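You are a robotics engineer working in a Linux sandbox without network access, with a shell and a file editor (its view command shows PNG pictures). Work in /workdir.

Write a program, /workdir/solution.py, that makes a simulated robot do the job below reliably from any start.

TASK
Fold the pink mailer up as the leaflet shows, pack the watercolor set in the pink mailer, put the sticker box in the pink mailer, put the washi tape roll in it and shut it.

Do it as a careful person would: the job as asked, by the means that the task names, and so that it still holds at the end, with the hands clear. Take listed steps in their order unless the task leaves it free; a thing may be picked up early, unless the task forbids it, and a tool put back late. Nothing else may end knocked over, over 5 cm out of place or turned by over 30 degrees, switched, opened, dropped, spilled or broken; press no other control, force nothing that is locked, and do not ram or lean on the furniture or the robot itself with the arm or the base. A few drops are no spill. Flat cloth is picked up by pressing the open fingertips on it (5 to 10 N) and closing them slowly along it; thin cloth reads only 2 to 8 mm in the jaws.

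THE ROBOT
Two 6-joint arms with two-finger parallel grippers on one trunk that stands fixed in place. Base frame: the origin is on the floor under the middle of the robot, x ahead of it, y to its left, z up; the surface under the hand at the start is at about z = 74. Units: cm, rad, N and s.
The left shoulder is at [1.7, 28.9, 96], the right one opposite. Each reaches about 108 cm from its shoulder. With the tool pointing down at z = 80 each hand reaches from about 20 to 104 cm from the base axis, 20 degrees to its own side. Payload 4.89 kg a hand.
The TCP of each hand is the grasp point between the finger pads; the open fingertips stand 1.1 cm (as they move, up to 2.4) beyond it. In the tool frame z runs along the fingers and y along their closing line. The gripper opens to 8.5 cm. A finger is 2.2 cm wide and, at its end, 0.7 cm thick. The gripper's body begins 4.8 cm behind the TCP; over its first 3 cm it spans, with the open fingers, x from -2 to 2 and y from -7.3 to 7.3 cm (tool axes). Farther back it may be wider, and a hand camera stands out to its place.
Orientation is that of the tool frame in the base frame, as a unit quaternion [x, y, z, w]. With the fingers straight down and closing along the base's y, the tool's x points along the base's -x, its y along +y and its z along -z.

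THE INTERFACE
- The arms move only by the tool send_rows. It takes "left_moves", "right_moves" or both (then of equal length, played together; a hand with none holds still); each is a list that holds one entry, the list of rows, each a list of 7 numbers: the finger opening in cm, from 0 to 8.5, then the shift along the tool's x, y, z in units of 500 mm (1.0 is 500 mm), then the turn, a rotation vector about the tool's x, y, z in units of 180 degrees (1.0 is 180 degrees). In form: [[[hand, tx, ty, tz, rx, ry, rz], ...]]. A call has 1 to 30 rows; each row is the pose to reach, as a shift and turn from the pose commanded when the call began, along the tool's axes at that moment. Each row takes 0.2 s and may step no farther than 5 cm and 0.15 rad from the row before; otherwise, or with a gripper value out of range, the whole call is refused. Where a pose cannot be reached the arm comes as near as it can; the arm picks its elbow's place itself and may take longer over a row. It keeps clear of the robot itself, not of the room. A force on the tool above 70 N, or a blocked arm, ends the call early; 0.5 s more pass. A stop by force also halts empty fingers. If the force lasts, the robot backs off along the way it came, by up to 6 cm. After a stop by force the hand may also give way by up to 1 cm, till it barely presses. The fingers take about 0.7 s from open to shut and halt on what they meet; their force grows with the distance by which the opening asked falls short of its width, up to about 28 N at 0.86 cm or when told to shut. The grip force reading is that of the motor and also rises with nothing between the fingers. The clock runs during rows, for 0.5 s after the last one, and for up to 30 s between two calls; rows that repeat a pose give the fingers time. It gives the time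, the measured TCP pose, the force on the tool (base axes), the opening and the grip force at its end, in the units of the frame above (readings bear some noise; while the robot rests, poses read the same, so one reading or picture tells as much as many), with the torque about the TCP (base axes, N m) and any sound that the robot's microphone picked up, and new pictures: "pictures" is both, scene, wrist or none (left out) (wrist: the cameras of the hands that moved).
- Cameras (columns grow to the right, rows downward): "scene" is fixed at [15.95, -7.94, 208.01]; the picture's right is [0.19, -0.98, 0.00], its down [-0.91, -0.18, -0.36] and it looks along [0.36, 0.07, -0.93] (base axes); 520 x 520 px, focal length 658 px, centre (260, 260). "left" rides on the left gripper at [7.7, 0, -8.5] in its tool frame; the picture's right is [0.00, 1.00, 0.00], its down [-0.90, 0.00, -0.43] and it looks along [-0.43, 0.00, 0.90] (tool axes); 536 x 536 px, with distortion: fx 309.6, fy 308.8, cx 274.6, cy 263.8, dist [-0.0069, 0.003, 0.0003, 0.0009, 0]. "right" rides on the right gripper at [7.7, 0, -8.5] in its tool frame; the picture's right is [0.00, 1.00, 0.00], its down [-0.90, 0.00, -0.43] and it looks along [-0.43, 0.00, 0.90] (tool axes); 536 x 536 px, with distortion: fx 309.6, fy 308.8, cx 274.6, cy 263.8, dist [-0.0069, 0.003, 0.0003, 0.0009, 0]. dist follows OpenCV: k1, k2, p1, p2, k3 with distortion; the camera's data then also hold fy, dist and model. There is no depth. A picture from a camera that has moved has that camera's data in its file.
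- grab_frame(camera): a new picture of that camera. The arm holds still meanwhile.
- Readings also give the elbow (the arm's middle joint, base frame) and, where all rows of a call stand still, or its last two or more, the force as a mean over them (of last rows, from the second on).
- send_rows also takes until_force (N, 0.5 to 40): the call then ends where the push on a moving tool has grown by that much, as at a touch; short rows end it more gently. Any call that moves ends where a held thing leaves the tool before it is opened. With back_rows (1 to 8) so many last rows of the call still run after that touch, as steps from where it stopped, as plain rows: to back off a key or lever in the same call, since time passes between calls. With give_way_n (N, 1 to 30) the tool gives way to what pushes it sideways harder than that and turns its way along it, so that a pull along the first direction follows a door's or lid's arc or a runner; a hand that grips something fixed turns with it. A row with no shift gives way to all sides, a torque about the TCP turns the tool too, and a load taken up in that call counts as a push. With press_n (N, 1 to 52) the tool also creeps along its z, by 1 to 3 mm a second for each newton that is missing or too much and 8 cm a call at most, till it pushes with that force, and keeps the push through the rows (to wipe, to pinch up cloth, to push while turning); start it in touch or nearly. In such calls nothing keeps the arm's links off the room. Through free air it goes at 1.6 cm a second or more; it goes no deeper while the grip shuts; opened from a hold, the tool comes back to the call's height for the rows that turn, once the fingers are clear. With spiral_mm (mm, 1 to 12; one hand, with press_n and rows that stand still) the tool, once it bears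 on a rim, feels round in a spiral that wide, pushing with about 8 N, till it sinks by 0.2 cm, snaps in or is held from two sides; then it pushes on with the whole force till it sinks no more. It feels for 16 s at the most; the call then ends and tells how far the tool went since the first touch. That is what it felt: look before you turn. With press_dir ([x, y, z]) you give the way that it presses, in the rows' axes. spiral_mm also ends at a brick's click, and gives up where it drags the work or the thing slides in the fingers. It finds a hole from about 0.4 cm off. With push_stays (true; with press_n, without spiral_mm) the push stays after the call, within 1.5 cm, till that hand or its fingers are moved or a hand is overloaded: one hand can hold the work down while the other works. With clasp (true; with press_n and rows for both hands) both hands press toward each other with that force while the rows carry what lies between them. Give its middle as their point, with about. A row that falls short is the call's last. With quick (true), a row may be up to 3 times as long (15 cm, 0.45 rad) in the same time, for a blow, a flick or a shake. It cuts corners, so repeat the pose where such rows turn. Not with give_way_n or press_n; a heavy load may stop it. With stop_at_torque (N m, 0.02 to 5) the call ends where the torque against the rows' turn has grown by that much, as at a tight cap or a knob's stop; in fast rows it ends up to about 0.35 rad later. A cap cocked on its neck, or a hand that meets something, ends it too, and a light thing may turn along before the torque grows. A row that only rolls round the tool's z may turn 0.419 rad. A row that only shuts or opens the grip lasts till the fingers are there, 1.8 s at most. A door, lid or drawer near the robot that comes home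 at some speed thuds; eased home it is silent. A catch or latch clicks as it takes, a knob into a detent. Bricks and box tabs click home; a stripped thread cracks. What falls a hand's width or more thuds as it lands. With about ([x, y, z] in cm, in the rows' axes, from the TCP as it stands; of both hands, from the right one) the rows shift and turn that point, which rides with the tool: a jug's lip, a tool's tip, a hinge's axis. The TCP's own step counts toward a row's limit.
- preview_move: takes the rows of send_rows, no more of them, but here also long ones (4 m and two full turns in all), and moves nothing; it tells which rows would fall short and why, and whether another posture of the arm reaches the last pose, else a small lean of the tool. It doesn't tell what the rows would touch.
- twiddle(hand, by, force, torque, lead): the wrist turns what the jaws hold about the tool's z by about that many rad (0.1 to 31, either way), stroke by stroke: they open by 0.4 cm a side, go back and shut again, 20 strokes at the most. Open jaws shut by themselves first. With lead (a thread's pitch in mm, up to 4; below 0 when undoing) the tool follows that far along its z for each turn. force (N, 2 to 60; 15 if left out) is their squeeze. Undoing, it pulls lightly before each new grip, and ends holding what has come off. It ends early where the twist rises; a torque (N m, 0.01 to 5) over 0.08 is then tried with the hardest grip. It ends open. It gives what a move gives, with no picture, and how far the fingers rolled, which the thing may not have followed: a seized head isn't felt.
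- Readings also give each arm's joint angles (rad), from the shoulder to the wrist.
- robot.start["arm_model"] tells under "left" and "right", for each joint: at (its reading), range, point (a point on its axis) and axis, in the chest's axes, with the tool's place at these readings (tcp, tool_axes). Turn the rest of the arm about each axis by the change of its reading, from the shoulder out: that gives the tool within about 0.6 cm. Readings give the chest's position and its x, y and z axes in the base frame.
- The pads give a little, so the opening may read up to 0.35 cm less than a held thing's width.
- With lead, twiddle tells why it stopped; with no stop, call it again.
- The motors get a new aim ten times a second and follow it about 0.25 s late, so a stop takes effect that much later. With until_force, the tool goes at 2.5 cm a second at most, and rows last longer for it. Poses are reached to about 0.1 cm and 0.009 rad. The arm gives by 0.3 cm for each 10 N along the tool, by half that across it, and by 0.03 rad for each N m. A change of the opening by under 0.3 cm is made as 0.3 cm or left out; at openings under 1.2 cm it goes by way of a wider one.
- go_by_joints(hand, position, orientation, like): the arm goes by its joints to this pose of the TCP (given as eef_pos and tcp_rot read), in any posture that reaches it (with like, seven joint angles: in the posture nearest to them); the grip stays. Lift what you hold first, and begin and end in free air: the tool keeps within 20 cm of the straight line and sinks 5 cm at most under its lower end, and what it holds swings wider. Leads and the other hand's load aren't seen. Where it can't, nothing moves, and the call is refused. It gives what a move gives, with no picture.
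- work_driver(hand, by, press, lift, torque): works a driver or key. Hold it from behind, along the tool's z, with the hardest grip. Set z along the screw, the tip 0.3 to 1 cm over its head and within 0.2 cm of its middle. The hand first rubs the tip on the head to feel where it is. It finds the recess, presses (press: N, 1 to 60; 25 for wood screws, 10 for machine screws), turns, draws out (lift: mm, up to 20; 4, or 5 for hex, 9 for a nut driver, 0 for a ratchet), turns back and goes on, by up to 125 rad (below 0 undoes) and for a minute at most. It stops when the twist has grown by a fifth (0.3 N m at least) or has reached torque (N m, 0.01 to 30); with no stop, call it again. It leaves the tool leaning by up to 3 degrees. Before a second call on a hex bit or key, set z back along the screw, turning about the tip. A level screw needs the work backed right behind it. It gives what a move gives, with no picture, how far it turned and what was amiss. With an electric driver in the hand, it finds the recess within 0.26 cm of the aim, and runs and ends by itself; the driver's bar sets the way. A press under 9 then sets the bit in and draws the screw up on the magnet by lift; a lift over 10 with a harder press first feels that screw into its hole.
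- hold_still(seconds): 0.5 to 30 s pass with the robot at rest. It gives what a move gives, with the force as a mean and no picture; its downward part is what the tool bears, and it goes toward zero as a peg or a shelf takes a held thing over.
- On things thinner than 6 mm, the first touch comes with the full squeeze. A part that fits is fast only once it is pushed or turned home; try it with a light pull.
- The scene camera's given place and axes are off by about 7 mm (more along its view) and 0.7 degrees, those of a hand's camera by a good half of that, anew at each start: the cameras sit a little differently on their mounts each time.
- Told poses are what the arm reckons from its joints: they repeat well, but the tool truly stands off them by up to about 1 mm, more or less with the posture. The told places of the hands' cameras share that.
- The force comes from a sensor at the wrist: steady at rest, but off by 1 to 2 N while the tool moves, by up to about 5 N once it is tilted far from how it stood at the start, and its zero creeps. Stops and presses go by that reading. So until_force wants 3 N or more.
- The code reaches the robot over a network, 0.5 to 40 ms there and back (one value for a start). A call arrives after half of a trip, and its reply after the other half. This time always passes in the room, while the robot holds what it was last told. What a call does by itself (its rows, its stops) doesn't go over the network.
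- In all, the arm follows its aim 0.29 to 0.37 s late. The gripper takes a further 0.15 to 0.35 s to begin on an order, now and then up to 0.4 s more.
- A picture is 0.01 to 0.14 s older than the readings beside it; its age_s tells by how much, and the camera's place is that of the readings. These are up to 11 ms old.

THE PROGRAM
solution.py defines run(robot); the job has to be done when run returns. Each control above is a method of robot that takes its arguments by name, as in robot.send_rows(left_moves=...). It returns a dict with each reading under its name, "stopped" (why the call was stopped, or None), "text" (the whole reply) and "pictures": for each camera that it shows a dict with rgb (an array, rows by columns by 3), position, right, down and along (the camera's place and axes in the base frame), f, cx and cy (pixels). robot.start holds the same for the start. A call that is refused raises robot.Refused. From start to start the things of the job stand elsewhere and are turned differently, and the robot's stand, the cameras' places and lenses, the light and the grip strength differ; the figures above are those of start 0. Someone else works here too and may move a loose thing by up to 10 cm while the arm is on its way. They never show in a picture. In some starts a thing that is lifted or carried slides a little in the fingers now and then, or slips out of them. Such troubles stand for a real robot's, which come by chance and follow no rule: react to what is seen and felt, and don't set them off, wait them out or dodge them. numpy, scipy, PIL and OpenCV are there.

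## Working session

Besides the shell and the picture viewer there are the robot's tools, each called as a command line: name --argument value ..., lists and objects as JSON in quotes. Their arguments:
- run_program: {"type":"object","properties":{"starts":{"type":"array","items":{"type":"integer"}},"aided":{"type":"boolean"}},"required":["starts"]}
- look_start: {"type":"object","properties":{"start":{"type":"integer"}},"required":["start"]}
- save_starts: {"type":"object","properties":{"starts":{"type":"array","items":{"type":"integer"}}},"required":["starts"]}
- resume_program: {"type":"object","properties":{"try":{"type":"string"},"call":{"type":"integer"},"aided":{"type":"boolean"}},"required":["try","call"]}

Start 0 reads:
time: 0.0
left_eef_pos: [63.91, 8.72, 100.35]
left_tcp_rot: [-0.001, 1.0, -0.001, 0.0]
left_force: [0.0, 0.0, 0.0]
left_moment: [0.0, 0.0, 0.0]
left_grip_width: 8.51
left_grasp_force: 0.2
left_joint angles: [0.319, 0.426, 0.0, 1.405, 1.833, 1.569, 0.321]
left_elbow: [22.4, 35.8, 134.71]
right_eef_pos: [53.44, -32.88, 98.53]
right_tcp_rot: [-0.001, 1.0, 0.0, 0.0]
right_force: [0.0, 0.0, 0.0]
right_moment: [0.0, 0.0, 0.0]
right_grip_width: 8.51
right_grasp_force: 0.0
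right_joint angles: [-0.091, 0.012, 0.0, 1.972, 1.984, 1.571, -0.093]
right_elbow: [6.59, -41.3, 138.5]
chest position: [-0.0, 0.0, 96.01]
chest axes: [[1.0, 0.0004, 0.0], [-0.0004, 1.0, 0.0], [0.0, 0.0, 1.0]]
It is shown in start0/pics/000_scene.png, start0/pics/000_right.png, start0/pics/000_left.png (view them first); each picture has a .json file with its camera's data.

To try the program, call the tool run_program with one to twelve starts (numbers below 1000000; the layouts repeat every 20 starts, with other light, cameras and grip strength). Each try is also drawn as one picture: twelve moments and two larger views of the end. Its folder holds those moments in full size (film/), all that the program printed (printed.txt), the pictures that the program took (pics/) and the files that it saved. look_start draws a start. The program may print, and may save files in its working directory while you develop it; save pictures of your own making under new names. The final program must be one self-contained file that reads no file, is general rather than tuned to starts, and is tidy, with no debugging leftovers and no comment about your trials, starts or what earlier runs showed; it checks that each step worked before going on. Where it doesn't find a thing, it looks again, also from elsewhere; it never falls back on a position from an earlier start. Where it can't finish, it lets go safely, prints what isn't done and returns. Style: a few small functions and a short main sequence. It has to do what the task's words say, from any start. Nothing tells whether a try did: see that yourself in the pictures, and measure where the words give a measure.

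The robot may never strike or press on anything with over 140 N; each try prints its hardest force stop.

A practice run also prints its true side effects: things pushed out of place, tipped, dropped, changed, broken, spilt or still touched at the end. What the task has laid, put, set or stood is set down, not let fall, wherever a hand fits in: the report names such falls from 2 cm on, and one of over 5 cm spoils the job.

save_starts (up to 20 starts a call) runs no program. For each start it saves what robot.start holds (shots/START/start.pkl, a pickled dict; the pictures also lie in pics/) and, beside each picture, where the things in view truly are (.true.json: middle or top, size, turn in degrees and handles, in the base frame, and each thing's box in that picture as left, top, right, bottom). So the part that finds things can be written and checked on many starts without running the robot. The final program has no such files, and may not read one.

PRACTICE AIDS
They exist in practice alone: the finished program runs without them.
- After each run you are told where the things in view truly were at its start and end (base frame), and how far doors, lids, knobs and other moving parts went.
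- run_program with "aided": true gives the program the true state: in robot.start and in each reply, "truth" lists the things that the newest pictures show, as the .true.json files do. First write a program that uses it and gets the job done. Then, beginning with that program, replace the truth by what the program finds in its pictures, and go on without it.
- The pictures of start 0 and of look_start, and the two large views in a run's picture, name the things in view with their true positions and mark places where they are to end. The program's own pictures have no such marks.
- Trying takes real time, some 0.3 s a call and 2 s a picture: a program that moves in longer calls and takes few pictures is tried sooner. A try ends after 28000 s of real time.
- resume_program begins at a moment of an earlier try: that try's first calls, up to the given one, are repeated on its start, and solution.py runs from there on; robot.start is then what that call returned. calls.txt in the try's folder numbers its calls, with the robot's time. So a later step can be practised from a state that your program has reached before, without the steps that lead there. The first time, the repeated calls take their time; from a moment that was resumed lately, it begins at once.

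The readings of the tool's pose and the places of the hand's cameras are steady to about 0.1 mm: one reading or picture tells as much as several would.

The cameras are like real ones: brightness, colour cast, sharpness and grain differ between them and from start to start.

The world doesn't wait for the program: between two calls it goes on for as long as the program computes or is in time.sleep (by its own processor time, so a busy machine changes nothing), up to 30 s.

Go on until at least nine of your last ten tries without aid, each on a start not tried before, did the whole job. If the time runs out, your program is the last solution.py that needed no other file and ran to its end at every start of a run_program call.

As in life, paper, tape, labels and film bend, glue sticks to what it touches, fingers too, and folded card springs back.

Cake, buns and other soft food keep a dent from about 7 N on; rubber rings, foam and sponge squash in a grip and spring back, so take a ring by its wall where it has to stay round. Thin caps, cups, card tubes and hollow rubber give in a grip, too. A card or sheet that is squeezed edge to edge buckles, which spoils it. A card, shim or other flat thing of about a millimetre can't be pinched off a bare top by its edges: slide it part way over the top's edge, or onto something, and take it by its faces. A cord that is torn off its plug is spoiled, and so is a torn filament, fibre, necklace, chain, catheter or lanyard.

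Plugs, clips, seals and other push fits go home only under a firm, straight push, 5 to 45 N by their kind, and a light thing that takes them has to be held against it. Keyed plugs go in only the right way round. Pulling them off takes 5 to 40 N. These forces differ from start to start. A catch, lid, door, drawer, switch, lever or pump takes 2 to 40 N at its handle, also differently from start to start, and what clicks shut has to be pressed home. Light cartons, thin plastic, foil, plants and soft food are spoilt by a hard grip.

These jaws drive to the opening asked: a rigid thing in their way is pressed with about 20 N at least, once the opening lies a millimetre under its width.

```bash
cd /workdir; ls -laR . | head -50; cat start0/pics/*.json; nproc; free -g; python3 -c "import cv2,scipy,numpy,sys;print(cv2.__version__,scipy.__version__,numpy.__version__,sys.version)"
```

```text
.:
total 16
drwxr-xr-x  4 agent agent 4096 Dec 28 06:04 .
drwxr-xr-x 22 root  root  4096 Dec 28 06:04 ..
drwxr-xr-x  2 agent agent 4096 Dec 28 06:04 pics
drwxr-xr-x  3 agent agent 4096 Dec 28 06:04 start0

./pics:
total 8
drwxr-xr-x 2 agent agent 4096 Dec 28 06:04 .
drwxr-xr-x 4 agent agent 4096 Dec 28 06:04 ..

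./start0:
total 12
drwxr-xr-x 3 agent agent 4096 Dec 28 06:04 .
drwxr-xr-x 4 agent agent 4096 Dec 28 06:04 ..
drwxr-xr-x 2 agent agent 4096 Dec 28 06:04 pics

./start0/pics:
total 1272
drwxr-xr-x 2 agent agent   4096 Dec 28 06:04 .
drwxr-xr-x 3 agent agent   4096 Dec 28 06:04 ..
-rw-r--r-- 1 agent agent    270 Jan  1  1970 000_left.json
-rw-r--r-- 1 agent agent 433602 Jan  1  1970 000_left.png
-rw-r--r-- 1 agent agent    265 Jan  1  1970 000_right.json
-rw-r--r-- 1 agent agent 440626 Jan  1  1970 000_right.png
-rw-r--r-- 1 agent agent    196 Jan  1  1970 000_scene.json
-rw-r--r-- 1 agent agent 401750 Jan  1  1970 000_scene.png
{"position": [56.19, 8.66, 108.8], "right": [-0.0021, 1.0, -0.0012], "down": [0.9026, 0.0024, 0.4304], "along": [0.4304, -0.0002, -0.9026], "f": 309.6, "cx": 274.6, "cy": 263.8, "fy": 308.8, "dist": [-0.0069, 0.003, 0.0003, 0.0009, 0], "model": "radial", "age_s": 0.029}{"position": [45.77, -32.92, 107.04], "right": [-0.002, 1.0, 0.0], "down": [0.9024, 0.0018, 0.431], "along": [0.431, 0.0009, -0.9024], "f": 309.6, "cx": 274.6, "cy": 263.8, "fy": 308.8, "dist": [-0.0069, 0.003, 0.0003, 0.0009, 0], "model": "radial", "age_s": 0.025}{"position": [15.95, -7.94, 208.01], "right": [0.1934, -0.9811, 0.0], "down": [-0.9142, -0.1802, -0.3629], "along": [0.3561, 0.0702, -0.9318], "f": 658.0, "cx": 260.0, "cy": 260.0, "age_s": 0.104}2
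               total        used        free      shared  buff/cache   available
Mem:               3           0           3           0           0           3
Swap:              0           0           0
4.12.0 1.16.1 2.3.5 3.13.15 (main, Aug  5 2026, 12:25:43) [GCC 15.3.0]
```

View /workdir/start0/pics/000_scene.png

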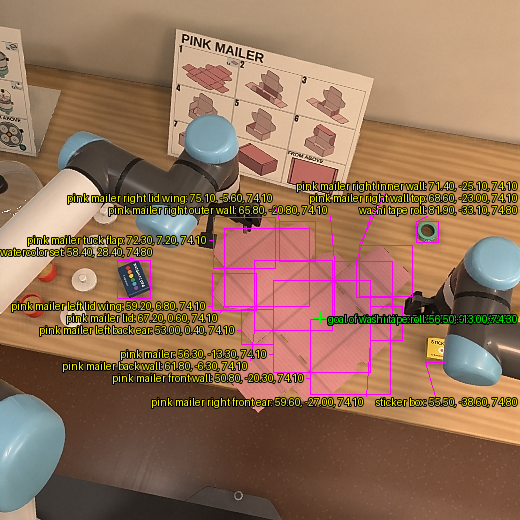

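View /workdir/start0/pics/000_left.png

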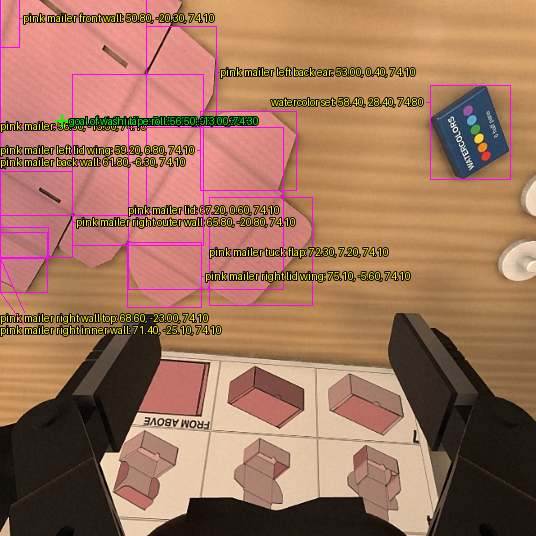

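View /workdir/start0/pics/000_right.png

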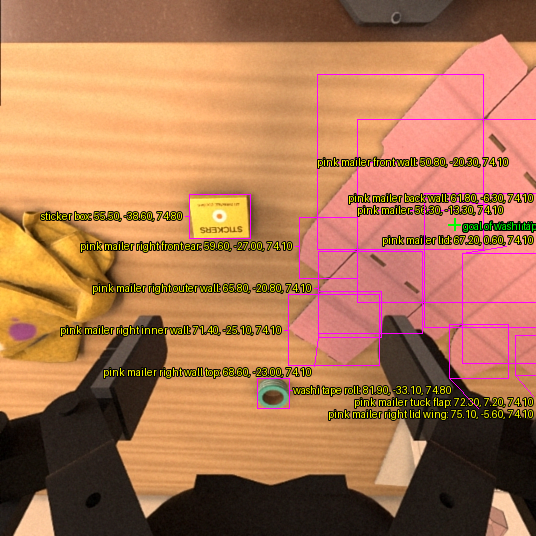

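save_starts --starts '[0,1,2,3,4,5,6,7,8,9,10,11,12,13,14,15,16,17,18,19]'

```text
shots/0: start.pkl, pics/000_scene.true.json, pics/000_right.true.json, pics/000_left.true.json
shots/1: start.pkl, pics/000_scene.true.json, pics/000_right.true.json, pics/000_left.true.json
shots/2: start.pkl, pics/000_scene.true.json, pics/000_right.true.json, pics/000_left.true.json
shots/3: start.pkl, pics/000_scene.true.json, pics/000_right.true.json, pics/000_left.true.json
shots/4: start.pkl, pics/000_scene.true.json, pics/000_right.true.json, pics/000_left.true.json
shots/5: start.pkl, pics/000_scene.true.json, pics/000_right.true.json, pics/000_left.true.json
shots/6: start.pkl, pics/000_scene.true.json, pics/000_right.true.json, pics/000_left.true.json
shots/7: start.pkl, pics/000_scene.true.json, pics/000_right.true.json, pics/000_left.true.json
shots/8: start.pkl, pics/000_scene.true.json, pics/000_right.true.json, pics/000_left.true.json
shots/9: start.pkl, pics/000_scene.true.json, pics/000_right.true.json, pics/000_left.true.json
shots/10: start.pkl, pics/000_scene.true.json, pics/000_right.true.json, pics/000_left.true.json
shots/11: start.pkl, pics/000_scene.true.json, pics/000_right.true.json, pics/000_left.true.json
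shots/12: start.pkl, pics/000_scene.true.json, pics/000_right.true.json, pics/000_left.true.json
shots/13: start.pkl, pics/000_scene.true.json, pics/000_right.true.json, pics/000_left.true.json
shots/14: start.pkl, pics/000_scene.true.json, pics/000_right.true.json, pics/000_left.true.json
shots/15: start.pkl, pics/000_scene.true.json, pics/000_right.true.json, pics/000_left.true.json
shots/16: start.pkl, pics/000_scene.true.json, pics/000_right.true.json, pics/000_left.true.json
shots/17: start.pkl, pics/000_scene.true.json, pics/000_right.true.json, pics/000_left.true.json
shots/18: start.pkl, pics/000_scene.true.json, pics/000_right.true.json, pics/000_left.true.json
shots/19: start.pkl, pics/000_scene.true.json, pics/000_right.true.json, pics/000_left.true.json
```

```bash
cd /workdir; ls -R shots/0; cat shots/0/pics/000_scene.true.json; python3 -c "
import pickle
d=pickle.load(open('shots/0/start.pkl','rb'))
for k,v in d.items():
    if k=='pictures':
        for c,p in v.items(): print(c,{a:(b if a!='rgb' else b.shape) for a,b in p.items()})
    else: print(k,v)
"
```

```text
shots/0:
pics
start.pkl

shots/0/pics:
000_left.json
000_left.png
000_left.true.json
000_right.json
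000_right.png
000_right.true.json
000_scene.json
000_scene.png
000_scene.true.json
{"time_s": 0.0, "things": [{"name": "pink mailer", "centre": [56.3, -13.3, 74.1], "size": [17.6, 11.3, 0.3], "yaw": -38.0, "tilt": 0, "foot_top_z": [74.0, 74.3], "box": [273, 280, 370, 372]}, {"name": "watercolor set", "centre": [58.4, 28.4, 74.8], "size": [7.2, 5.0, 1.7], "yaw": -145.0, "tilt": 0, "foot_top_z": [74.0, 75.7], "box": [117, 260, 150, 298]}, {"name": "pink mailer inside", "top": [56.5, -13.0, 74.3], "size": [13.2, 8.6], "yaw": -38.0}, {"name": "sticker box", "centre": [55.5, -38.6, 74.8], "size": [6.0, 4.4, 1.6], "yaw": -89.0, "tilt": 0, "foot_top_z": [74.0, 75.6], "box": [425, 337, 445, 362]}, {"name": "washi tape roll", "centre": [81.9, -33.1, 74.8], "size": [4.2, 4.2, 1.6], "yaw": 149.0, "tilt": 0, "foot_top_z": [74.0, 75.6], "box": [416, 221, 438, 242]}, {"name": "pink mailer right front ear", "centre": [59.6, -27.0, 74.1], "handles": [[61.3, -27.9, 74.1]], "moves": "turns", "axis": [-0.62, -0.79, 0.0], "pivot": [57.4, -25.6, 74.1], "now": -0.0, "shut_open": [90.0, 0.0], "box": [370, 306, 402, 340]}, {"name": "pink mailer left lid wing", "centre": [59.2, 6.8, 74.1], "handles": [[58.0, 9.2, 74.1]], "moves": "turns", "axis": [0.62, 0.79, 0.0], "pivot": [61.0, 5.2, 74.1], "now": 0.0, "shut_open": [90.0, 0.0], "box": [212, 273, 256, 310]}, {"name": "pink mailer tuck flap", "centre": [72.3, 7.2, 74.1], "handles": [[73.6, 8.8, 74.1]], "moves": "turns", "axis": [0.79, -0.62, 0.0], "pivot": [70.5, 4.9, 74.1], "now": -0.0, "shut_open": [90.0, 0.0], "box": [213, 217, 275, 268]}, {"name": "pink mailer front wall", "centre": [50.8, -20.3, 74.1], "moves": "turns", "axis": [-0.79, 0.62, 0.0], "pivot": [52.8, -17.8, 74.1], "now": 0.0, "shut_open": [90.0, 0.0], "box": [310, 319, 390, 394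]}, {"name": "pink mailer lid", "centre": [67.2, 0.6, 74.1], "moves": "turns", "axis": [0.79, -0.62, 0.0], "pivot": [63.8, -3.7, 74.1], "now": -0.0, "shut_open": [90.0, 0.0], "box": [224, 228, 309, 306]}, {"name": "pink mailer left back ear", "centre": [53.0, 0.4, 74.1], "handles": [[51.2, 1.2, 74.1]], "moves": "turns", "axis": [0.62, 0.79, 0.0], "pivot": [55.1, -1.0, 74.1], "now": 0.0, "shut_open": [90.0, 0.0], "box": [241, 309, 273, 344]}, {"name": "pink mailer right outer wall", "centre": [65.8, -20.8, 74.1], "moves": "turns", "axis": [-0.62, -0.79, 0.0], "pivot": [63.2, -18.8, 74.1], "now": -0.0, "shut_open": [90.0, 0.0], "box": [334, 261, 392, 318]}, {"name": "pink mailer back wall", "centre": [61.8, -6.3, 74.1], "moves": "turns", "axis": [0.79, -0.62, 0.0], "pivot": [59.8, -8.9, 74.1], "now": -0.0, "shut_open": [90.0, 0.0], "box": [254, 260, 332, 330]}, {"name": "pink mailer right wall top", "centre": [68.6, -23.0, 74.1], "moves": "turns", "axis": [-0.62, -0.79, 0.0], "pivot": [68.4, -22.8, 74.1], "now": 0.0, "shut_open": [90.0, 0.0], "box": [356, 261, 392, 297]}, {"name": "pink mailer right inner wall", "centre": [71.4, -25.1, 74.1], "handles": [[73.3, -26.6, 74.1]], "moves": "turns", "axis": [-0.62, -0.79, 0.0], "pivot": [68.9, -23.2, 74.1], "now": 0.0, "shut_open": [90.0, 0.0], "box": [359, 245, 412, 296]}, {"name": "pink mailer right lid wing", "centre": [75.1, -5.6, 74.1], "handles": [[77.7, -6.2, 74.1]], "moves": "turns", "axis": [-0.62, -0.79, 0.0], "pivot": [73.1, -4.3, 74.1], "now": 0.0, "shut_open": [90.0, 0.0], "box": [279, 221, 315, 261]}]}stopped None
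text time: 0.0
left_eef_pos: [63.91, 8.72, 100.35]
left_tcp_rot: [-0.001, 1.0, -0.001, 0.0]
left_force: [0.0, 0.0, 0.0]
left_moment: [0.0, 0.0, 0.0]
left_grip_width: 8.51
left_grasp_force: 0.2
left_joint angles: [0.319, 0.426, 0.0, 1.405, 1.833, 1.569, 0.321]
left_elbow: [22.4, 35.8, 134.71]
right_eef_pos: [53.44, -32.88, 98.53]
right_tcp_rot: [-0.001, 1.0, 0.0, 0.0]
right_force: [0.0, 0.0, 0.0]
right_moment: [0.0, 0.0, 0.0]
right_grip_width: 8.51
right_grasp_force: 0.0
right_joint angles: [-0.091, 0.012, 0.0, 1.972, 1.984, 1.571, -0.093]
right_elbow: [6.59, -41.3, 138.5]
chest position: [-0.0, 0.0, 96.01]
chest axes: [[1.0, 0.0004, 0.0], [-0.0004, 1.0, 0.0], [0.0, 0.0, 1.0]]
time 0.0
left_eef_pos [63.91, 8.72, 100.35]
left_tcp_rot [-0.001, 1.0, -0.001, 0.0]
left_force [0.0, 0.0, 0.0]
left_moment [0.0, 0.0, 0.0]
left_grip_width 8.51
left_grasp_force 0.2
left_joint angles [0.319, 0.426, 0.0, 1.405, 1.833, 1.569, 0.321]
left_elbow [22.4, 35.8, 134.71]
right_eef_pos [53.44, -32.88, 98.53]
right_tcp_rot [-0.001, 1.0, 0.0, 0.0]
right_force [0.0, 0.0, 0.0]
right_moment [0.0, 0.0, 0.0]
right_grip_width 8.51
right_grasp_force 0.0
right_joint angles [-0.091, 0.012, 0.0, 1.972, 1.984, 1.571, -0.093]
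right_elbow [6.59, -41.3, 138.5]
chest position [-0.0, 0.0, 96.01]
chest axes [[1.0, 0.0004, 0.0], [-0.0004, 1.0, 0.0], [0.0, 0.0, 1.0]]
scene {'position': array([ 15.95,  -7.94, 208.01]), 'right': array([ 0.1934, -0.9811,  0.    ]), 'down': array([-0.9142, -0.1802, -0.3629]), 'along': array([ 0.3561,  0.0702, -0.9318]), 'f': 658.0, 'cx': 260.0, 'cy': 260.0, 'age_s': 0.104, 'rgb': (520, 520, 3)}
right {'position': array([ 45.77, -32.92, 107.04]), 'right': array([-0.002,  1.   ,  0.   ]), 'down': array([0.9024, 0.0018, 0.431 ]), 'along': array([ 4.310e-01,  9.000e-04, -9.024e-01]), 'f': 309.6, 'cx': 274.6, 'cy': 263.8, 'fy': 308.8, 'dist': array([-0.0069,  0.003 ,  0.0003,  0.0009,  0.    ]), 'model': 'radial', 'age_s': 0.025, 'rgb': (536, 536, 3)}
left {'position': array([ 56.19,   8.66, 108.8 ]), 'right': array([-0.0021,  1.    , -0.0012]), 'down': array([0.9026, 0.0024, 0.4304]), 'along': array([ 4.304e-01, -2.000e-04, -9.026e-01]), 'f': 309.6, 'cx': 274.6, 'cy': 263.8, 'fy': 308.8, 'dist': array([-0.0069,  0.003 ,  0.0003,  0.0009,  0.    ]), 'model': 'radial', 'age_s': 0.029, 'rgb': (536, 536, 3)}
arm_model {'left': {'at': [0.31957, 0.42621, 0.0, 1.40569, 1.83207, 1.56975, 0.32079], 'range': [[-2.96706, 2.96706], [-1.65806, 1.95477], [0.0, 0.0], [0.03491, 2.86234], [-1.15192, 4.76475], [-2.96706, 2.96706], [-3.05433, 3.05433]], 'point': [[6.0, 42.0, 0.0], [1.67, 28.9, 0.0], [1.67, 28.9, 0.0], [22.46, 35.82, 38.7], [58.42, 23.92, 28.58], [54.43, 11.86, 28.58], [63.92, 8.71, 18.58]], 'axis': [[0.0, 0.0, -1.0], [0.3141, 0.9494, 0.0], [0.0, 0.0, 0.0], [0.3141, 0.9494, 0.0], [-0.3141, -0.9494, 0.0], [0.9494, -0.3141, 0.0], [0.0003, 0.0011, 1.0]], 'slides': [False, False, False, False, False, False, False], 'tcp': [63.92, 8.7, 4.37], 'tool_axes': [[-1.0, -0.0013, 0.0003],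 [-0.0013, 1.0, -0.0011], [-0.0003, -0.0011, -1.0]]}, 'right': {'at': [-0.09163, 0.01169, 0.0, 1.97292, 1.98496, 1.57097, -0.09268], 'range': [[-2.96706, 2.96706], [-1.65806, 1.95477], [0.0, 0.0], [0.03491, 2.86234], [-1.15192, 4.76475], [-2.96706, 2.96706], [-3.05433, 3.05433]], 'point': [[6.0, -42.0, 0.0], [7.26, -28.26, 0.0], [7.26, -28.26, 0.0], [6.56, -41.35, 42.5], [42.3, -44.63, 26.73], [43.46, -31.99, 26.73], [53.42, -32.9, 16.73]], 'axis': [[0.0, 0.0, 1.0], [0.0915, 0.9958, 0.0], [0.0, 0.0, 0.0], [0.0915, 0.9958, 0.0], [-0.0915, -0.9958, 0.0], [-0.9958, 0.0915, -0.0003], [0.0003, -0.0001, -1.0]], 'slides': [False, False, False, False, False, False, False], 'tcp': [53.43, -32.9, 2.53], 'tool_axes': [[-1.0, -0.001, -0.0003], [-0.001, 1.0, -0.0001], [0.0003, -0.0001, -1.0]]}}
```

```bash
cd /workdir; mkdir -p v; python3 -c "
import pickle,cv2,numpy as np
ims=[]
for s in range(20):
    d=pickle.load(open(f'shots/{s}/start.pkl','rb'))
    im=np.array(d['pictures']['scene']['rgb'])[:,:,::-1].copy()
    cv2.putText(im,str(s),(5,25),0,0.9,(0,255,0),2)
    ims.append(im)
for k in range(0,20,6):
    L=ims[k:k+6]
    while len(L)<6: L.append(L[0]*0)
    cv2.imwrite(f'v/sc{k}.png',np.vstack([np.hstack(L[:3]),np.hstack(L[3:])]))
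im=ims[0][20:200,160:390]
cv2.imwrite('v/leaf.png',cv2.resize(im,None,fx=5,fy=5,interpolation=cv2.INTER_CUBIC))
"
```

```text
(no output)
```

View /workdir/v/sc0.png

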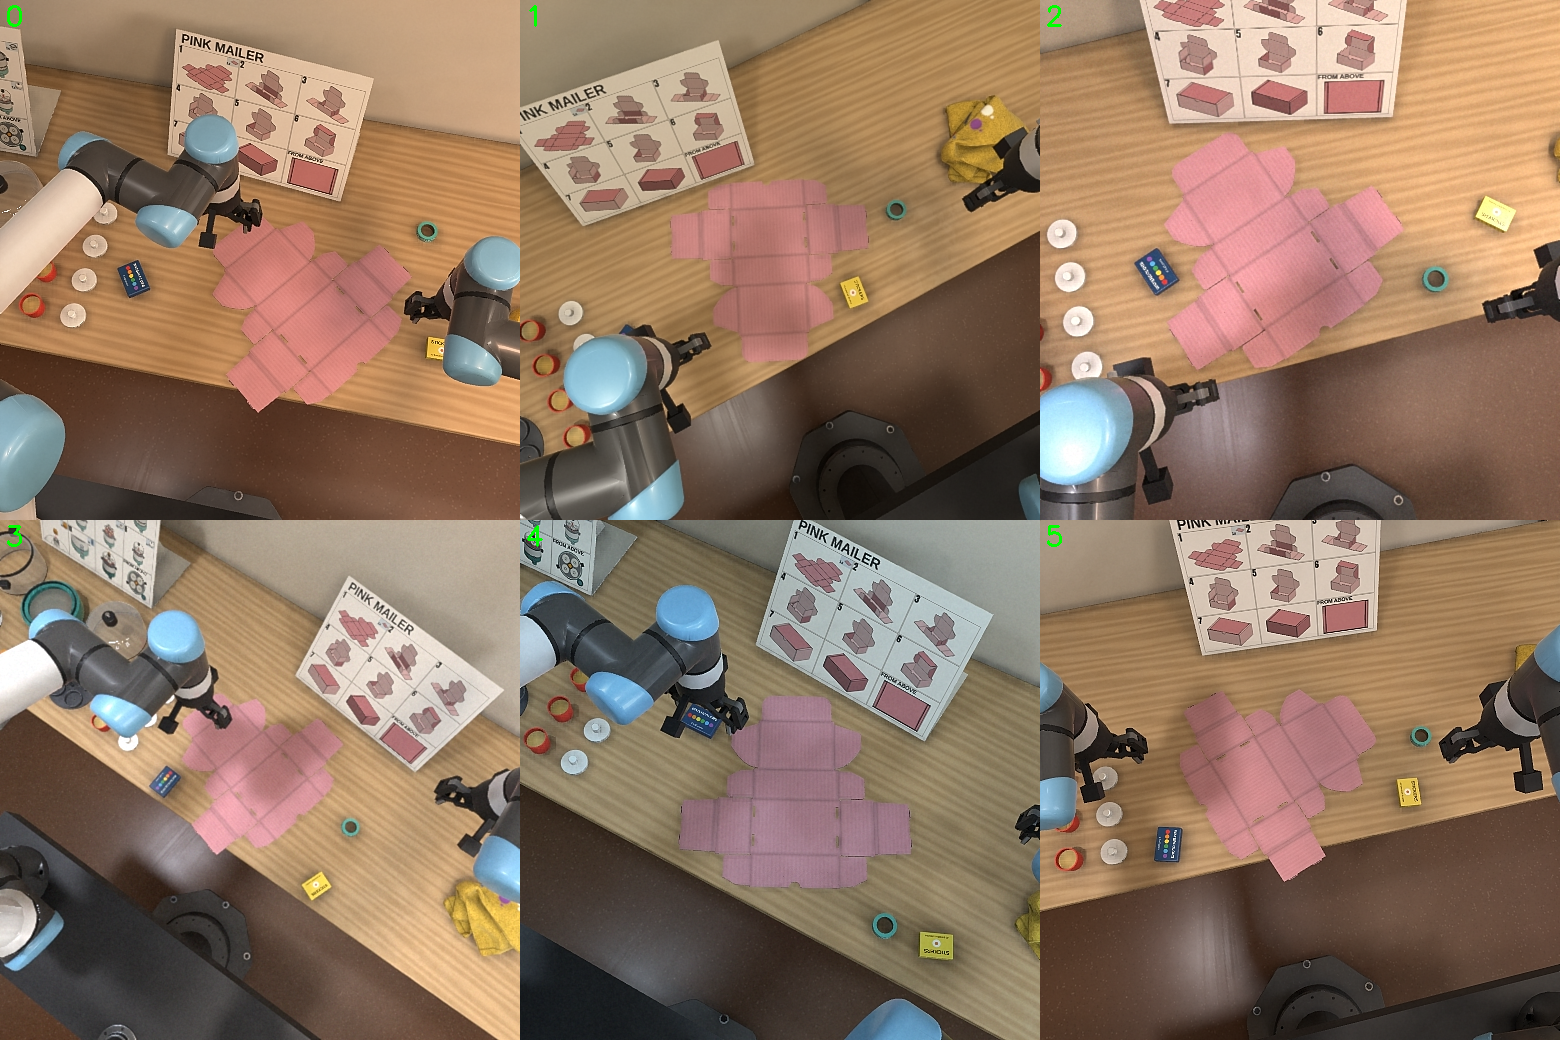

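View /workdir/v/sc6.png

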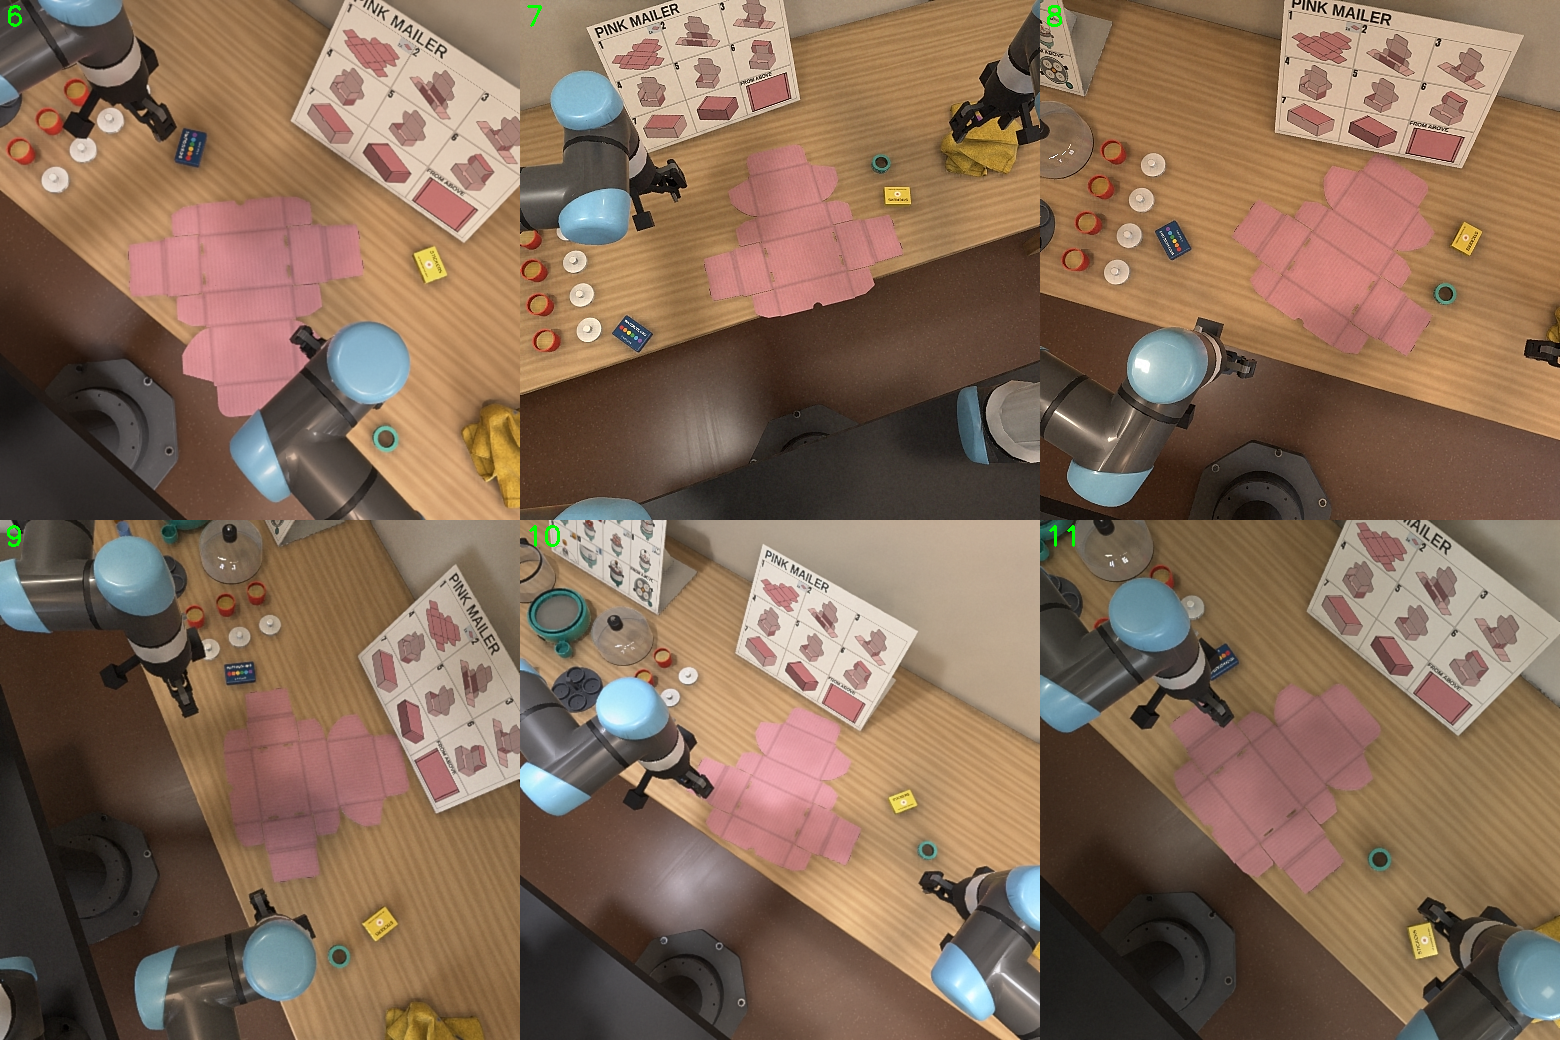

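View /workdir/v/sc12.png

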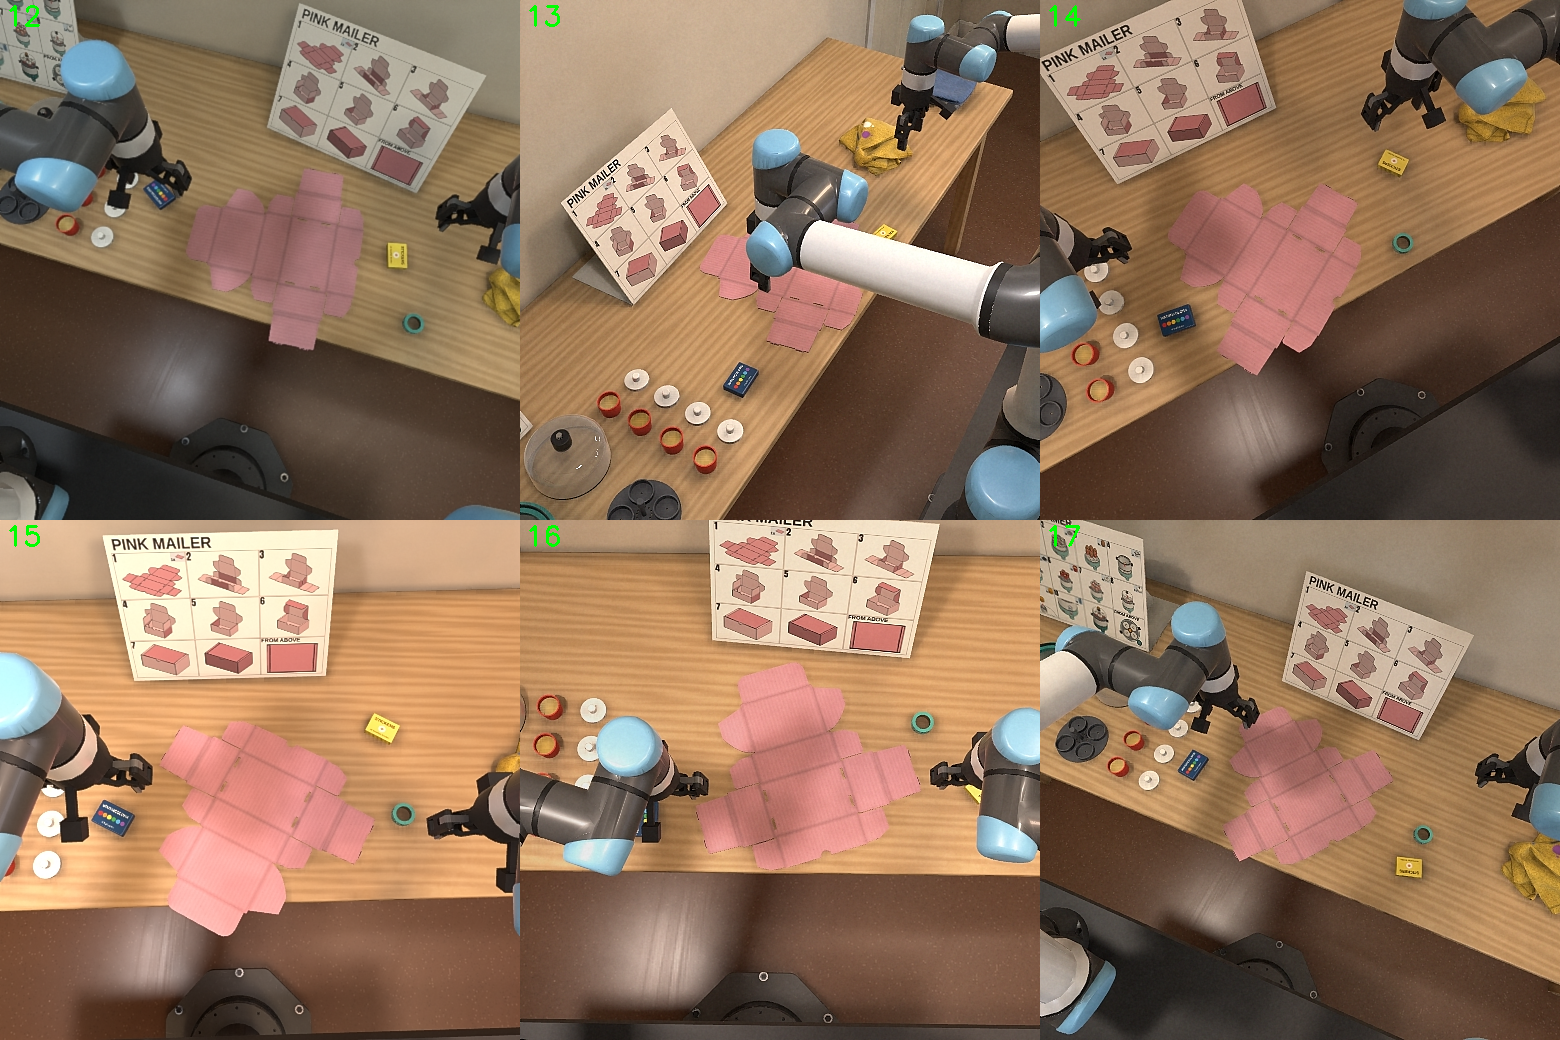

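View /workdir/v/leaf.png

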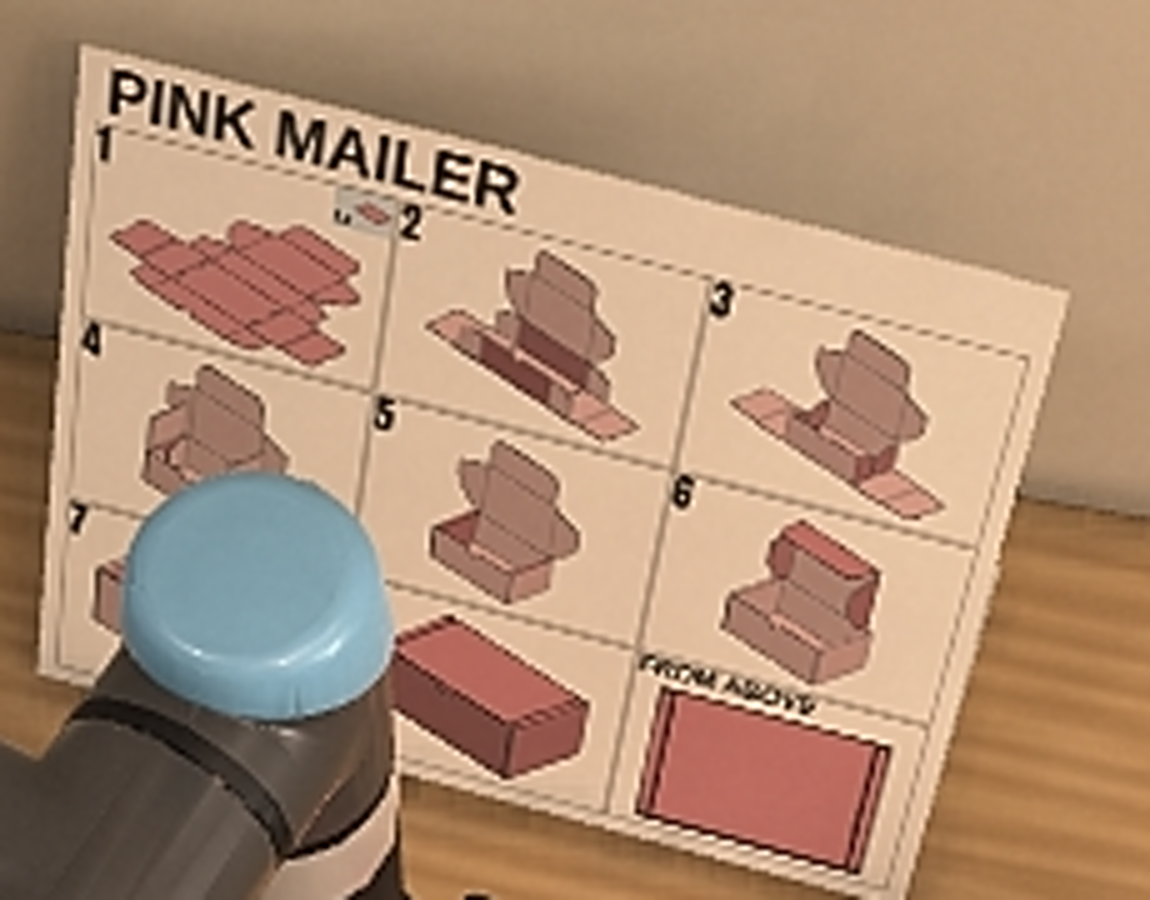

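```bash
cd /workdir; python3 -c "
import json,pickle,numpy as np
for s in range(20):
    T={}
    for c in ['scene','left','right']:
        for t in json.load(open(f'shots/{s}/pics/000_{c}.true.json'))['things']: T[t['name']]=t
    d=pickle.load(open(f'shots/{s}/start.pkl','rb'))
    print(s, d['left_eef_pos'],d['right_eef_pos'],d['chest position'], d['pictures']['scene']['position'])
    for n in T:
        if 'size' in T[n] and 'inside' not in n: print('    ',n,T[n].get('centre'),T[n]['size'],T[n]['yaw'],T[n].get('foot_top_z'))
"

```

```text
0 [63.91, 8.72, 100.35] [53.44, -32.88, 98.53] [-0.0, 0.0, 96.01] [ 15.95  -7.94 208.01]
     pink mailer [56.3, -13.3, 74.1] [17.6, 11.3, 0.3] -38.0 [74.0, 74.3]
     watercolor set [58.4, 28.4, 74.8] [7.2, 5.0, 1.7] -145.0 [74.0, 75.7]
     sticker box [55.5, -38.6, 74.8] [6.0, 4.4, 1.6] -89.0 [74.0, 75.6]
     washi tape roll [81.9, -33.1, 74.8] [4.2, 4.2, 1.6] 149.0 [74.0, 75.6]
1 [60.54, 17.53, 102.75] [59.87, -41.12, 106.16] [0.02, 0.0, 96.0] [ 54.37   1.34 179.75]
     pink mailer [78.4, -8.5, 74.1] [17.6, 11.3, 0.3] 65.0 [74.0, 74.3]
     watercolor set [70.2, 29.5, 74.8] [7.2, 5.0, 1.7] 27.0 [74.0, 75.7]
     sticker box [57.1, -18.6, 74.8] [6.0, 4.4, 1.6] 172.0 [74.0, 75.6]
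     washi tape roll [69.0, -36.5, 74.8] [4.2, 4.2, 1.6] 78.0 [74.0, 75.6]
     cup lid [74.4, 39.0, 75.1] [5.4, 5.4, 2.2] 90.0 [74.0, 76.2]
2 [54.0, 15.14, 101.96] [54.69, -32.08, 105.11] [-0.0, 0.0, 95.99] [ 54.04  -2.96 174.58]
     pink mailer [70.0, -3.8, 74.1] [17.6, 11.3, 0.3] -70.0 [74.0, 74.3]
     watercolor set [76.4, 18.6, 74.8] [7.2, 5.0, 1.7] 21.0 [74.0, 75.7]
     sticker box [71.3, -42.9, 74.8] [6.0, 4.4, 1.6] 48.0 [74.0, 75.6]
     washi tape roll [62.6, -29.1, 74.8] [4.2, 4.2, 1.6] 109.0 [74.0, 75.6]
     cup lid [71.2, 34.0, 75.1] [5.4, 5.4, 2.2] 90.0 [74.0, 76.2]
     poaching cup [63.0, 42.5, 75.8] [4.5, 4.5, 3.6] -90.0 [74.0, 77.6]
3 [59.49, 23.86, 99.35] [69.18, -29.54, 105.52] [-0.01, -0.01, 96.0] [ 38.3   -4.2  179.78]
     pink mailer [59.8, 6.1, 74.1] [17.6, 11.3, 0.3] -14.0 [74.0, 74.3]
     watercolor set [44.7, 28.9, 74.8] [7.2, 5.0, 1.7] 177.0 [74.0, 75.7]
     sticker box [44.8, -18.1, 74.8] [6.0, 4.4, 1.6] 157.0 [74.0, 75.6]
     washi tape roll [62.0, -17.5, 74.8] [4.2, 4.2, 1.6] -7.0 [74.0, 75.6]
     cup lid [64.4, 44.0, 75.1] [5.4, 5.4, 2.2] 90.0 [74.0, 76.2]
4 [58.14, 15.92, 102.64] [65.1, -42.92, 98.49] [0.01, 0.01, 96.02] [ 14.75 -20.42 207.1 ]
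     pink mailer [57.0, -1.8, 74.1] [17.6, 11.3, 0.3] -63.0 [74.0, 74.3]
     watercolor set [68.1, 25.9, 74.8] [7.2, 5.0, 1.7] -90.0 [74.0, 75.7]
     sticker box [48.5, -35.1, 74.8] [6.0, 4.4, 1.6] 113.0 [74.0, 75.6]
     washi tape roll [47.4, -25.3, 74.8] [4.2, 4.2, 1.6] 26.0 [74.0, 75.6]
5 [68.61, 24.88, 97.48] [54.52, -33.15, 107.37] [-0.0, -0.03, 96.0] [ 35.9   -1.1  176.83]
     pink mailer [66.9, 2.9, 74.1] [17.6, 11.3, 0.3] -161.0 [74.0, 74.3]
     watercolor set [56.9, 22.5, 74.8] [7.2, 5.0, 1.7] 165.0 [74.0, 75.7]
     sticker box [56.8, -29.8, 74.8] [6.0, 4.4, 1.6] 173.0 [74.0, 75.6]
     washi tape roll [68.6, -36.1, 74.8] [4.2, 4.2, 1.6] 133.0 [74.0, 75.6]
     cup lid [82.6, 34.0, 75.1] [5.4, 5.4, 2.2] 90.0 [74.0, 76.2]
     poaching cup [82.6, 42.5, 75.8] [4.5, 4.5, 3.6] -90.0 [74.0, 77.6]
6 [61.55, 10.27, 105.02] [51.22, -34.69, 99.99] [0.02, 0.0, 96.0] [ 44.21 -28.23 181.08]
     pink mailer [59.2, -10.8, 74.1] [17.6, 11.3, 0.3] 134.0 [74.0, 74.3]
     watercolor set [70.1, 12.2, 74.8] [7.2, 5.0, 1.7] 26.0 [74.0, 75.7]
     sticker box [80.5, -39.0, 74.8] [6.0, 4.4, 1.6] -121.0 [74.0, 75.6]
     washi tape roll [49.5, -51.4, 74.8] [4.2, 4.2, 1.6] -149.0 [74.0, 75.6]
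7 [63.79, 15.81, 102.14] [59.1, -45.79, 101.91] [-0.0, 0.0, 96.0] [ 24.13   5.79 177.84]
     pink mailer [54.3, -10.9, 74.1] [17.6, 11.3, 0.3] -94.0 [74.0, 74.3]
     watercolor set [49.1, 30.2, 74.8] [7.2, 5.0, 1.7] -142.0 [74.0, 75.7]
     sticker box [61.3, -36.8, 74.8] [6.0, 4.4, 1.6] 72.0 [74.0, 75.6]
     washi tape roll [70.7, -36.5, 74.8] [4.2, 4.2, 1.6] -158.0 [74.0, 75.6]
     cup lid [69.4, 39.0, 75.1] [5.4, 5.4, 2.2] 90.0 [74.0, 76.2]
8 [53.81, 15.71, 98.05] [67.78, -36.78, 100.51] [0.01, 0.01, 95.99] [ 61.32   2.87 177.89]
     pink mailer [74.4, 0.2, 74.1] [17.6, 11.3, 0.3] -109.0 [74.0, 74.3]
     watercolor set [72.7, 34.5, 74.8] [7.2, 5.0, 1.7] 46.0 [74.0, 75.7]
     sticker box [89.8, -25.6, 74.8] [6.0, 4.4, 1.6] 166.0 [74.0, 75.6]
     washi tape roll [77.1, -23.9, 74.8] [4.2, 4.2, 1.6] 180.0 [74.0, 75.6]
9 [55.63, 6.82, 107.77] [54.12, -35.89, 99.87] [0.01, 0.01, 95.99] [ 56.01 -28.44 179.21]
     pink mailer [68.9, -8.2, 74.1] [17.6, 11.3, 0.3] -105.0 [74.0, 74.3]
     watercolor set [70.6, 19.9, 74.8] [7.2, 5.0, 1.7] -17.0 [74.0, 75.7]
     sticker box [75.4, -45.4, 74.8] [6.0, 4.4, 1.6] -168.0 [74.0, 75.6]
     washi tape roll [64.5, -47.8, 74.8] [4.2, 4.2, 1.6] -145.0 [74.0, 75.6]
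     cup lid [58.0, 29.0, 75.1] [5.4, 5.4, 2.2] 90.0 [74.0, 76.2]
10 [53.83, 15.61, 105.36] [62.95, -37.14, 100.23] [0.01, 0.0, 95.99] [ 43.61 -11.76 180.11]
     pink mailer [64.2, 3.0, 74.1] [17.6, 11.3, 0.3] -81.0 [74.0, 74.3]
     watercolor set [59.2, 29.4, 74.8] [7.2, 5.0, 1.7] 79.0 [74.0, 75.7]
     sticker box [84.2, -23.5, 74.8] [6.0, 4.4, 1.6] -35.0 [74.0, 75.6]
     washi tape roll [76.8, -34.6, 74.8] [4.2, 4.2, 1.6] -128.0 [74.0, 75.6]
11 [61.27, 19.02, 98.67] [60.96, -34.68, 97.98] [-0.01, -0.01, 95.99] [ 51.99 -10.03 176.21]
     pink mailer [57.5, 6.1, 74.1] [17.6, 11.3, 0.3] -98.0 [74.0, 74.3]
     watercolor set [72.5, 30.8, 74.8] [7.2, 5.0, 1.7] 167.0 [74.0, 75.7]
     sticker box [58.5, -37.9, 74.8] [6.0, 4.4, 1.6] 55.0 [74.0, 75.6]
     washi tape roll [64.5, -21.6, 74.8] [4.2, 4.2, 1.6] -62.0 [74.0, 75.6]
12 [62.58, 24.62, 104.35] [72.43, -31.84, 98.87] [-0.01, -0.0, 96.01] [ 33.54  -4.86 173.64]
     pink mailer [68.5, -5.0, 74.1] [17.6, 11.3, 0.3] 5.0 [74.0, 74.3]
     watercolor set [72.7, 34.7, 74.8] [7.2, 5.0, 1.7] 57.0 [74.0, 75.7]
     sticker box [73.7, -25.3, 74.8] [6.0, 4.4, 1.6] -167.0 [74.0, 75.6]
     washi tape roll [58.9, -32.1, 74.8] [4.2, 4.2, 1.6] -127.0 [74.0, 75.6]
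     cup lid [58.0, 44.0, 75.1] [5.4, 5.4, 2.2] 90.0 [74.0, 76.2]
13 [56.82, 26.5, 107.3] [56.14, -33.62, 100.54] [0.0, -0.0, 95.99] [  8.73 103.4  203.6 ]
     pink mailer [63.9, -2.7, 74.1] [17.6, 11.3, 0.3] -78.0 [74.0, 74.3]
     watercolor set [62.9, 32.5, 74.8] [7.2, 5.0, 1.7] -86.0 [74.0, 75.7]
     sticker box [55.9, -24.3, 74.8] [6.0, 4.4, 1.6] 81.0 [74.0, 75.6]
     washi tape roll [81.9, -21.3, 74.8] [4.2, 4.2, 1.6] -40.0 [74.0, 75.6]
     cup lid [66.2, 44.0, 75.1] [5.4, 5.4, 2.2] 90.0 [74.0, 76.2]
14 [66.1, 36.08, 101.65] [68.64, -23.42, 97.56] [0.02, 0.01, 96.0] [ 34.77  14.52 174.83]
     pink mailer [56.1, 6.6, 74.1] [17.6, 11.3, 0.3] -59.0 [74.0, 74.3]
     watercolor set [58.8, 33.0, 74.8] [7.2, 5.0, 1.7] -99.0 [74.0, 75.7]
     sticker box [67.8, -27.2, 74.8] [6.0, 4.4, 1.6] 34.0 [74.0, 75.6]
     washi tape roll [50.0, -18.8, 74.8] [4.2, 4.2, 1.6] 92.0 [74.0, 75.6]
     cup lid [53.0, 44.0, 75.1] [5.4, 5.4, 2.2] 90.0 [74.0, 76.2]
     poaching cup [61.2, 52.5, 75.8] [4.5, 4.5, 3.6] -90.0 [74.0, 77.6]
15 [54.41, 13.26, 107.27] [47.9, -38.71, 100.88] [0.02, 0.0, 95.99] [ 34.59  -7.49 174.23]
     pink mailer [61.7, -9.3, 74.1] [17.6, 11.3, 0.3] 61.0 [74.0, 74.3]
     watercolor set [56.9, 21.4, 74.8] [7.2, 5.0, 1.7] -118.0 [74.0, 75.7]
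     sticker box [74.6, -34.4, 74.8] [6.0, 4.4, 1.6] -120.0 [74.0, 75.6]
     washi tape roll [56.1, -36.9, 74.8] [4.2, 4.2, 1.6] 115.0 [74.0, 75.6]
16 [54.45, 13.29, 103.48] [57.42, -36.89, 99.43] [-0.01, -0.02, 95.99] [ 30.77  -5.77 215.99]
     pink mailer [59.5, -10.8, 74.1] [17.6, 11.3, 0.3] -73.0 [74.0, 74.3]
     watercolor set [54.8, 21.9, 74.8] [7.2, 5.0, 1.7] 0.0 [74.0, 75.7]
     sticker box [62.2, -46.0, 74.8] [6.0, 4.4, 1.6] 129.0 [74.0, 75.6]
     washi tape roll [75.5, -34.2, 74.8] [4.2, 4.2, 1.6] -2.0 [74.0, 75.6]
17 [62.59, 24.05, 97.5] [66.54, -33.92, 100.58] [0.01, 0.01, 95.99] [ 27.05  -6.74 175.41]
     pink mailer [58.0, 2.8, 74.1] [17.6, 11.3, 0.3] -40.0 [74.0, 74.3]
     watercolor set [56.1, 35.1, 74.8] [7.2, 5.0, 1.7] -8.0 [74.0, 75.7]
     sticker box [51.4, -25.3, 74.8] [6.0, 4.4, 1.6] 105.0 [74.0, 75.6]
     washi tape roll [60.5, -26.4, 74.8] [4.2, 4.2, 1.6] -161.0 [74.0, 75.6]
     cup lid [56.2, 44.0, 75.1] [5.4, 5.4, 2.2] 90.0 [74.0, 76.2]
18 [63.68, 31.78, 101.56] [64.76, -30.26, 107.05] [0.01, -0.01, 95.98] [ 41.62  -4.18 178.32]
     pink mailer [63.2, 7.8, 74.1] [17.6, 11.3, 0.3] -61.0 [74.0, 74.3]
     watercolor set [67.1, 32.9, 74.8] [7.2, 5.0, 1.7] -179.0 [74.0, 75.7]
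     sticker box [67.1, -24.3, 74.8] [6.0, 4.4, 1.6] 63.0 [74.0, 75.6]
     washi tape roll [56.8, -33.9, 74.8] [4.2, 4.2, 1.6] 125.0 [74.0, 75.6]
     cup lid [77.6, 44.0, 75.1] [5.4, 5.4, 2.2] 90.0 [74.0, 76.2]
     poaching cup [69.4, 52.5, 75.8] [4.5, 4.5, 3.6] -90.0 [74.0, 77.6]
19 [56.04, 3.21, 103.65] [51.7, -36.73, 102.49] [0.01, 0.01, 96.01] [ 28.4  -22.35 178.59]
     pink mailer [49.4, -9.3, 74.1] [17.6, 11.3, 0.3] -88.0 [74.0, 74.3]
     watercolor set [46.8, 24.5, 74.8] [7.2, 5.0, 1.7] -11.0 [74.0, 75.7]
     sticker box [50.3, -38.3, 74.8] [6.0, 4.4, 1.6] -24.0 [74.0, 75.6]
     washi tape roll [67.7, -37.3, 74.8] [4.2, 4.2, 1.6] -51.0 [74.0, 75.6]
```

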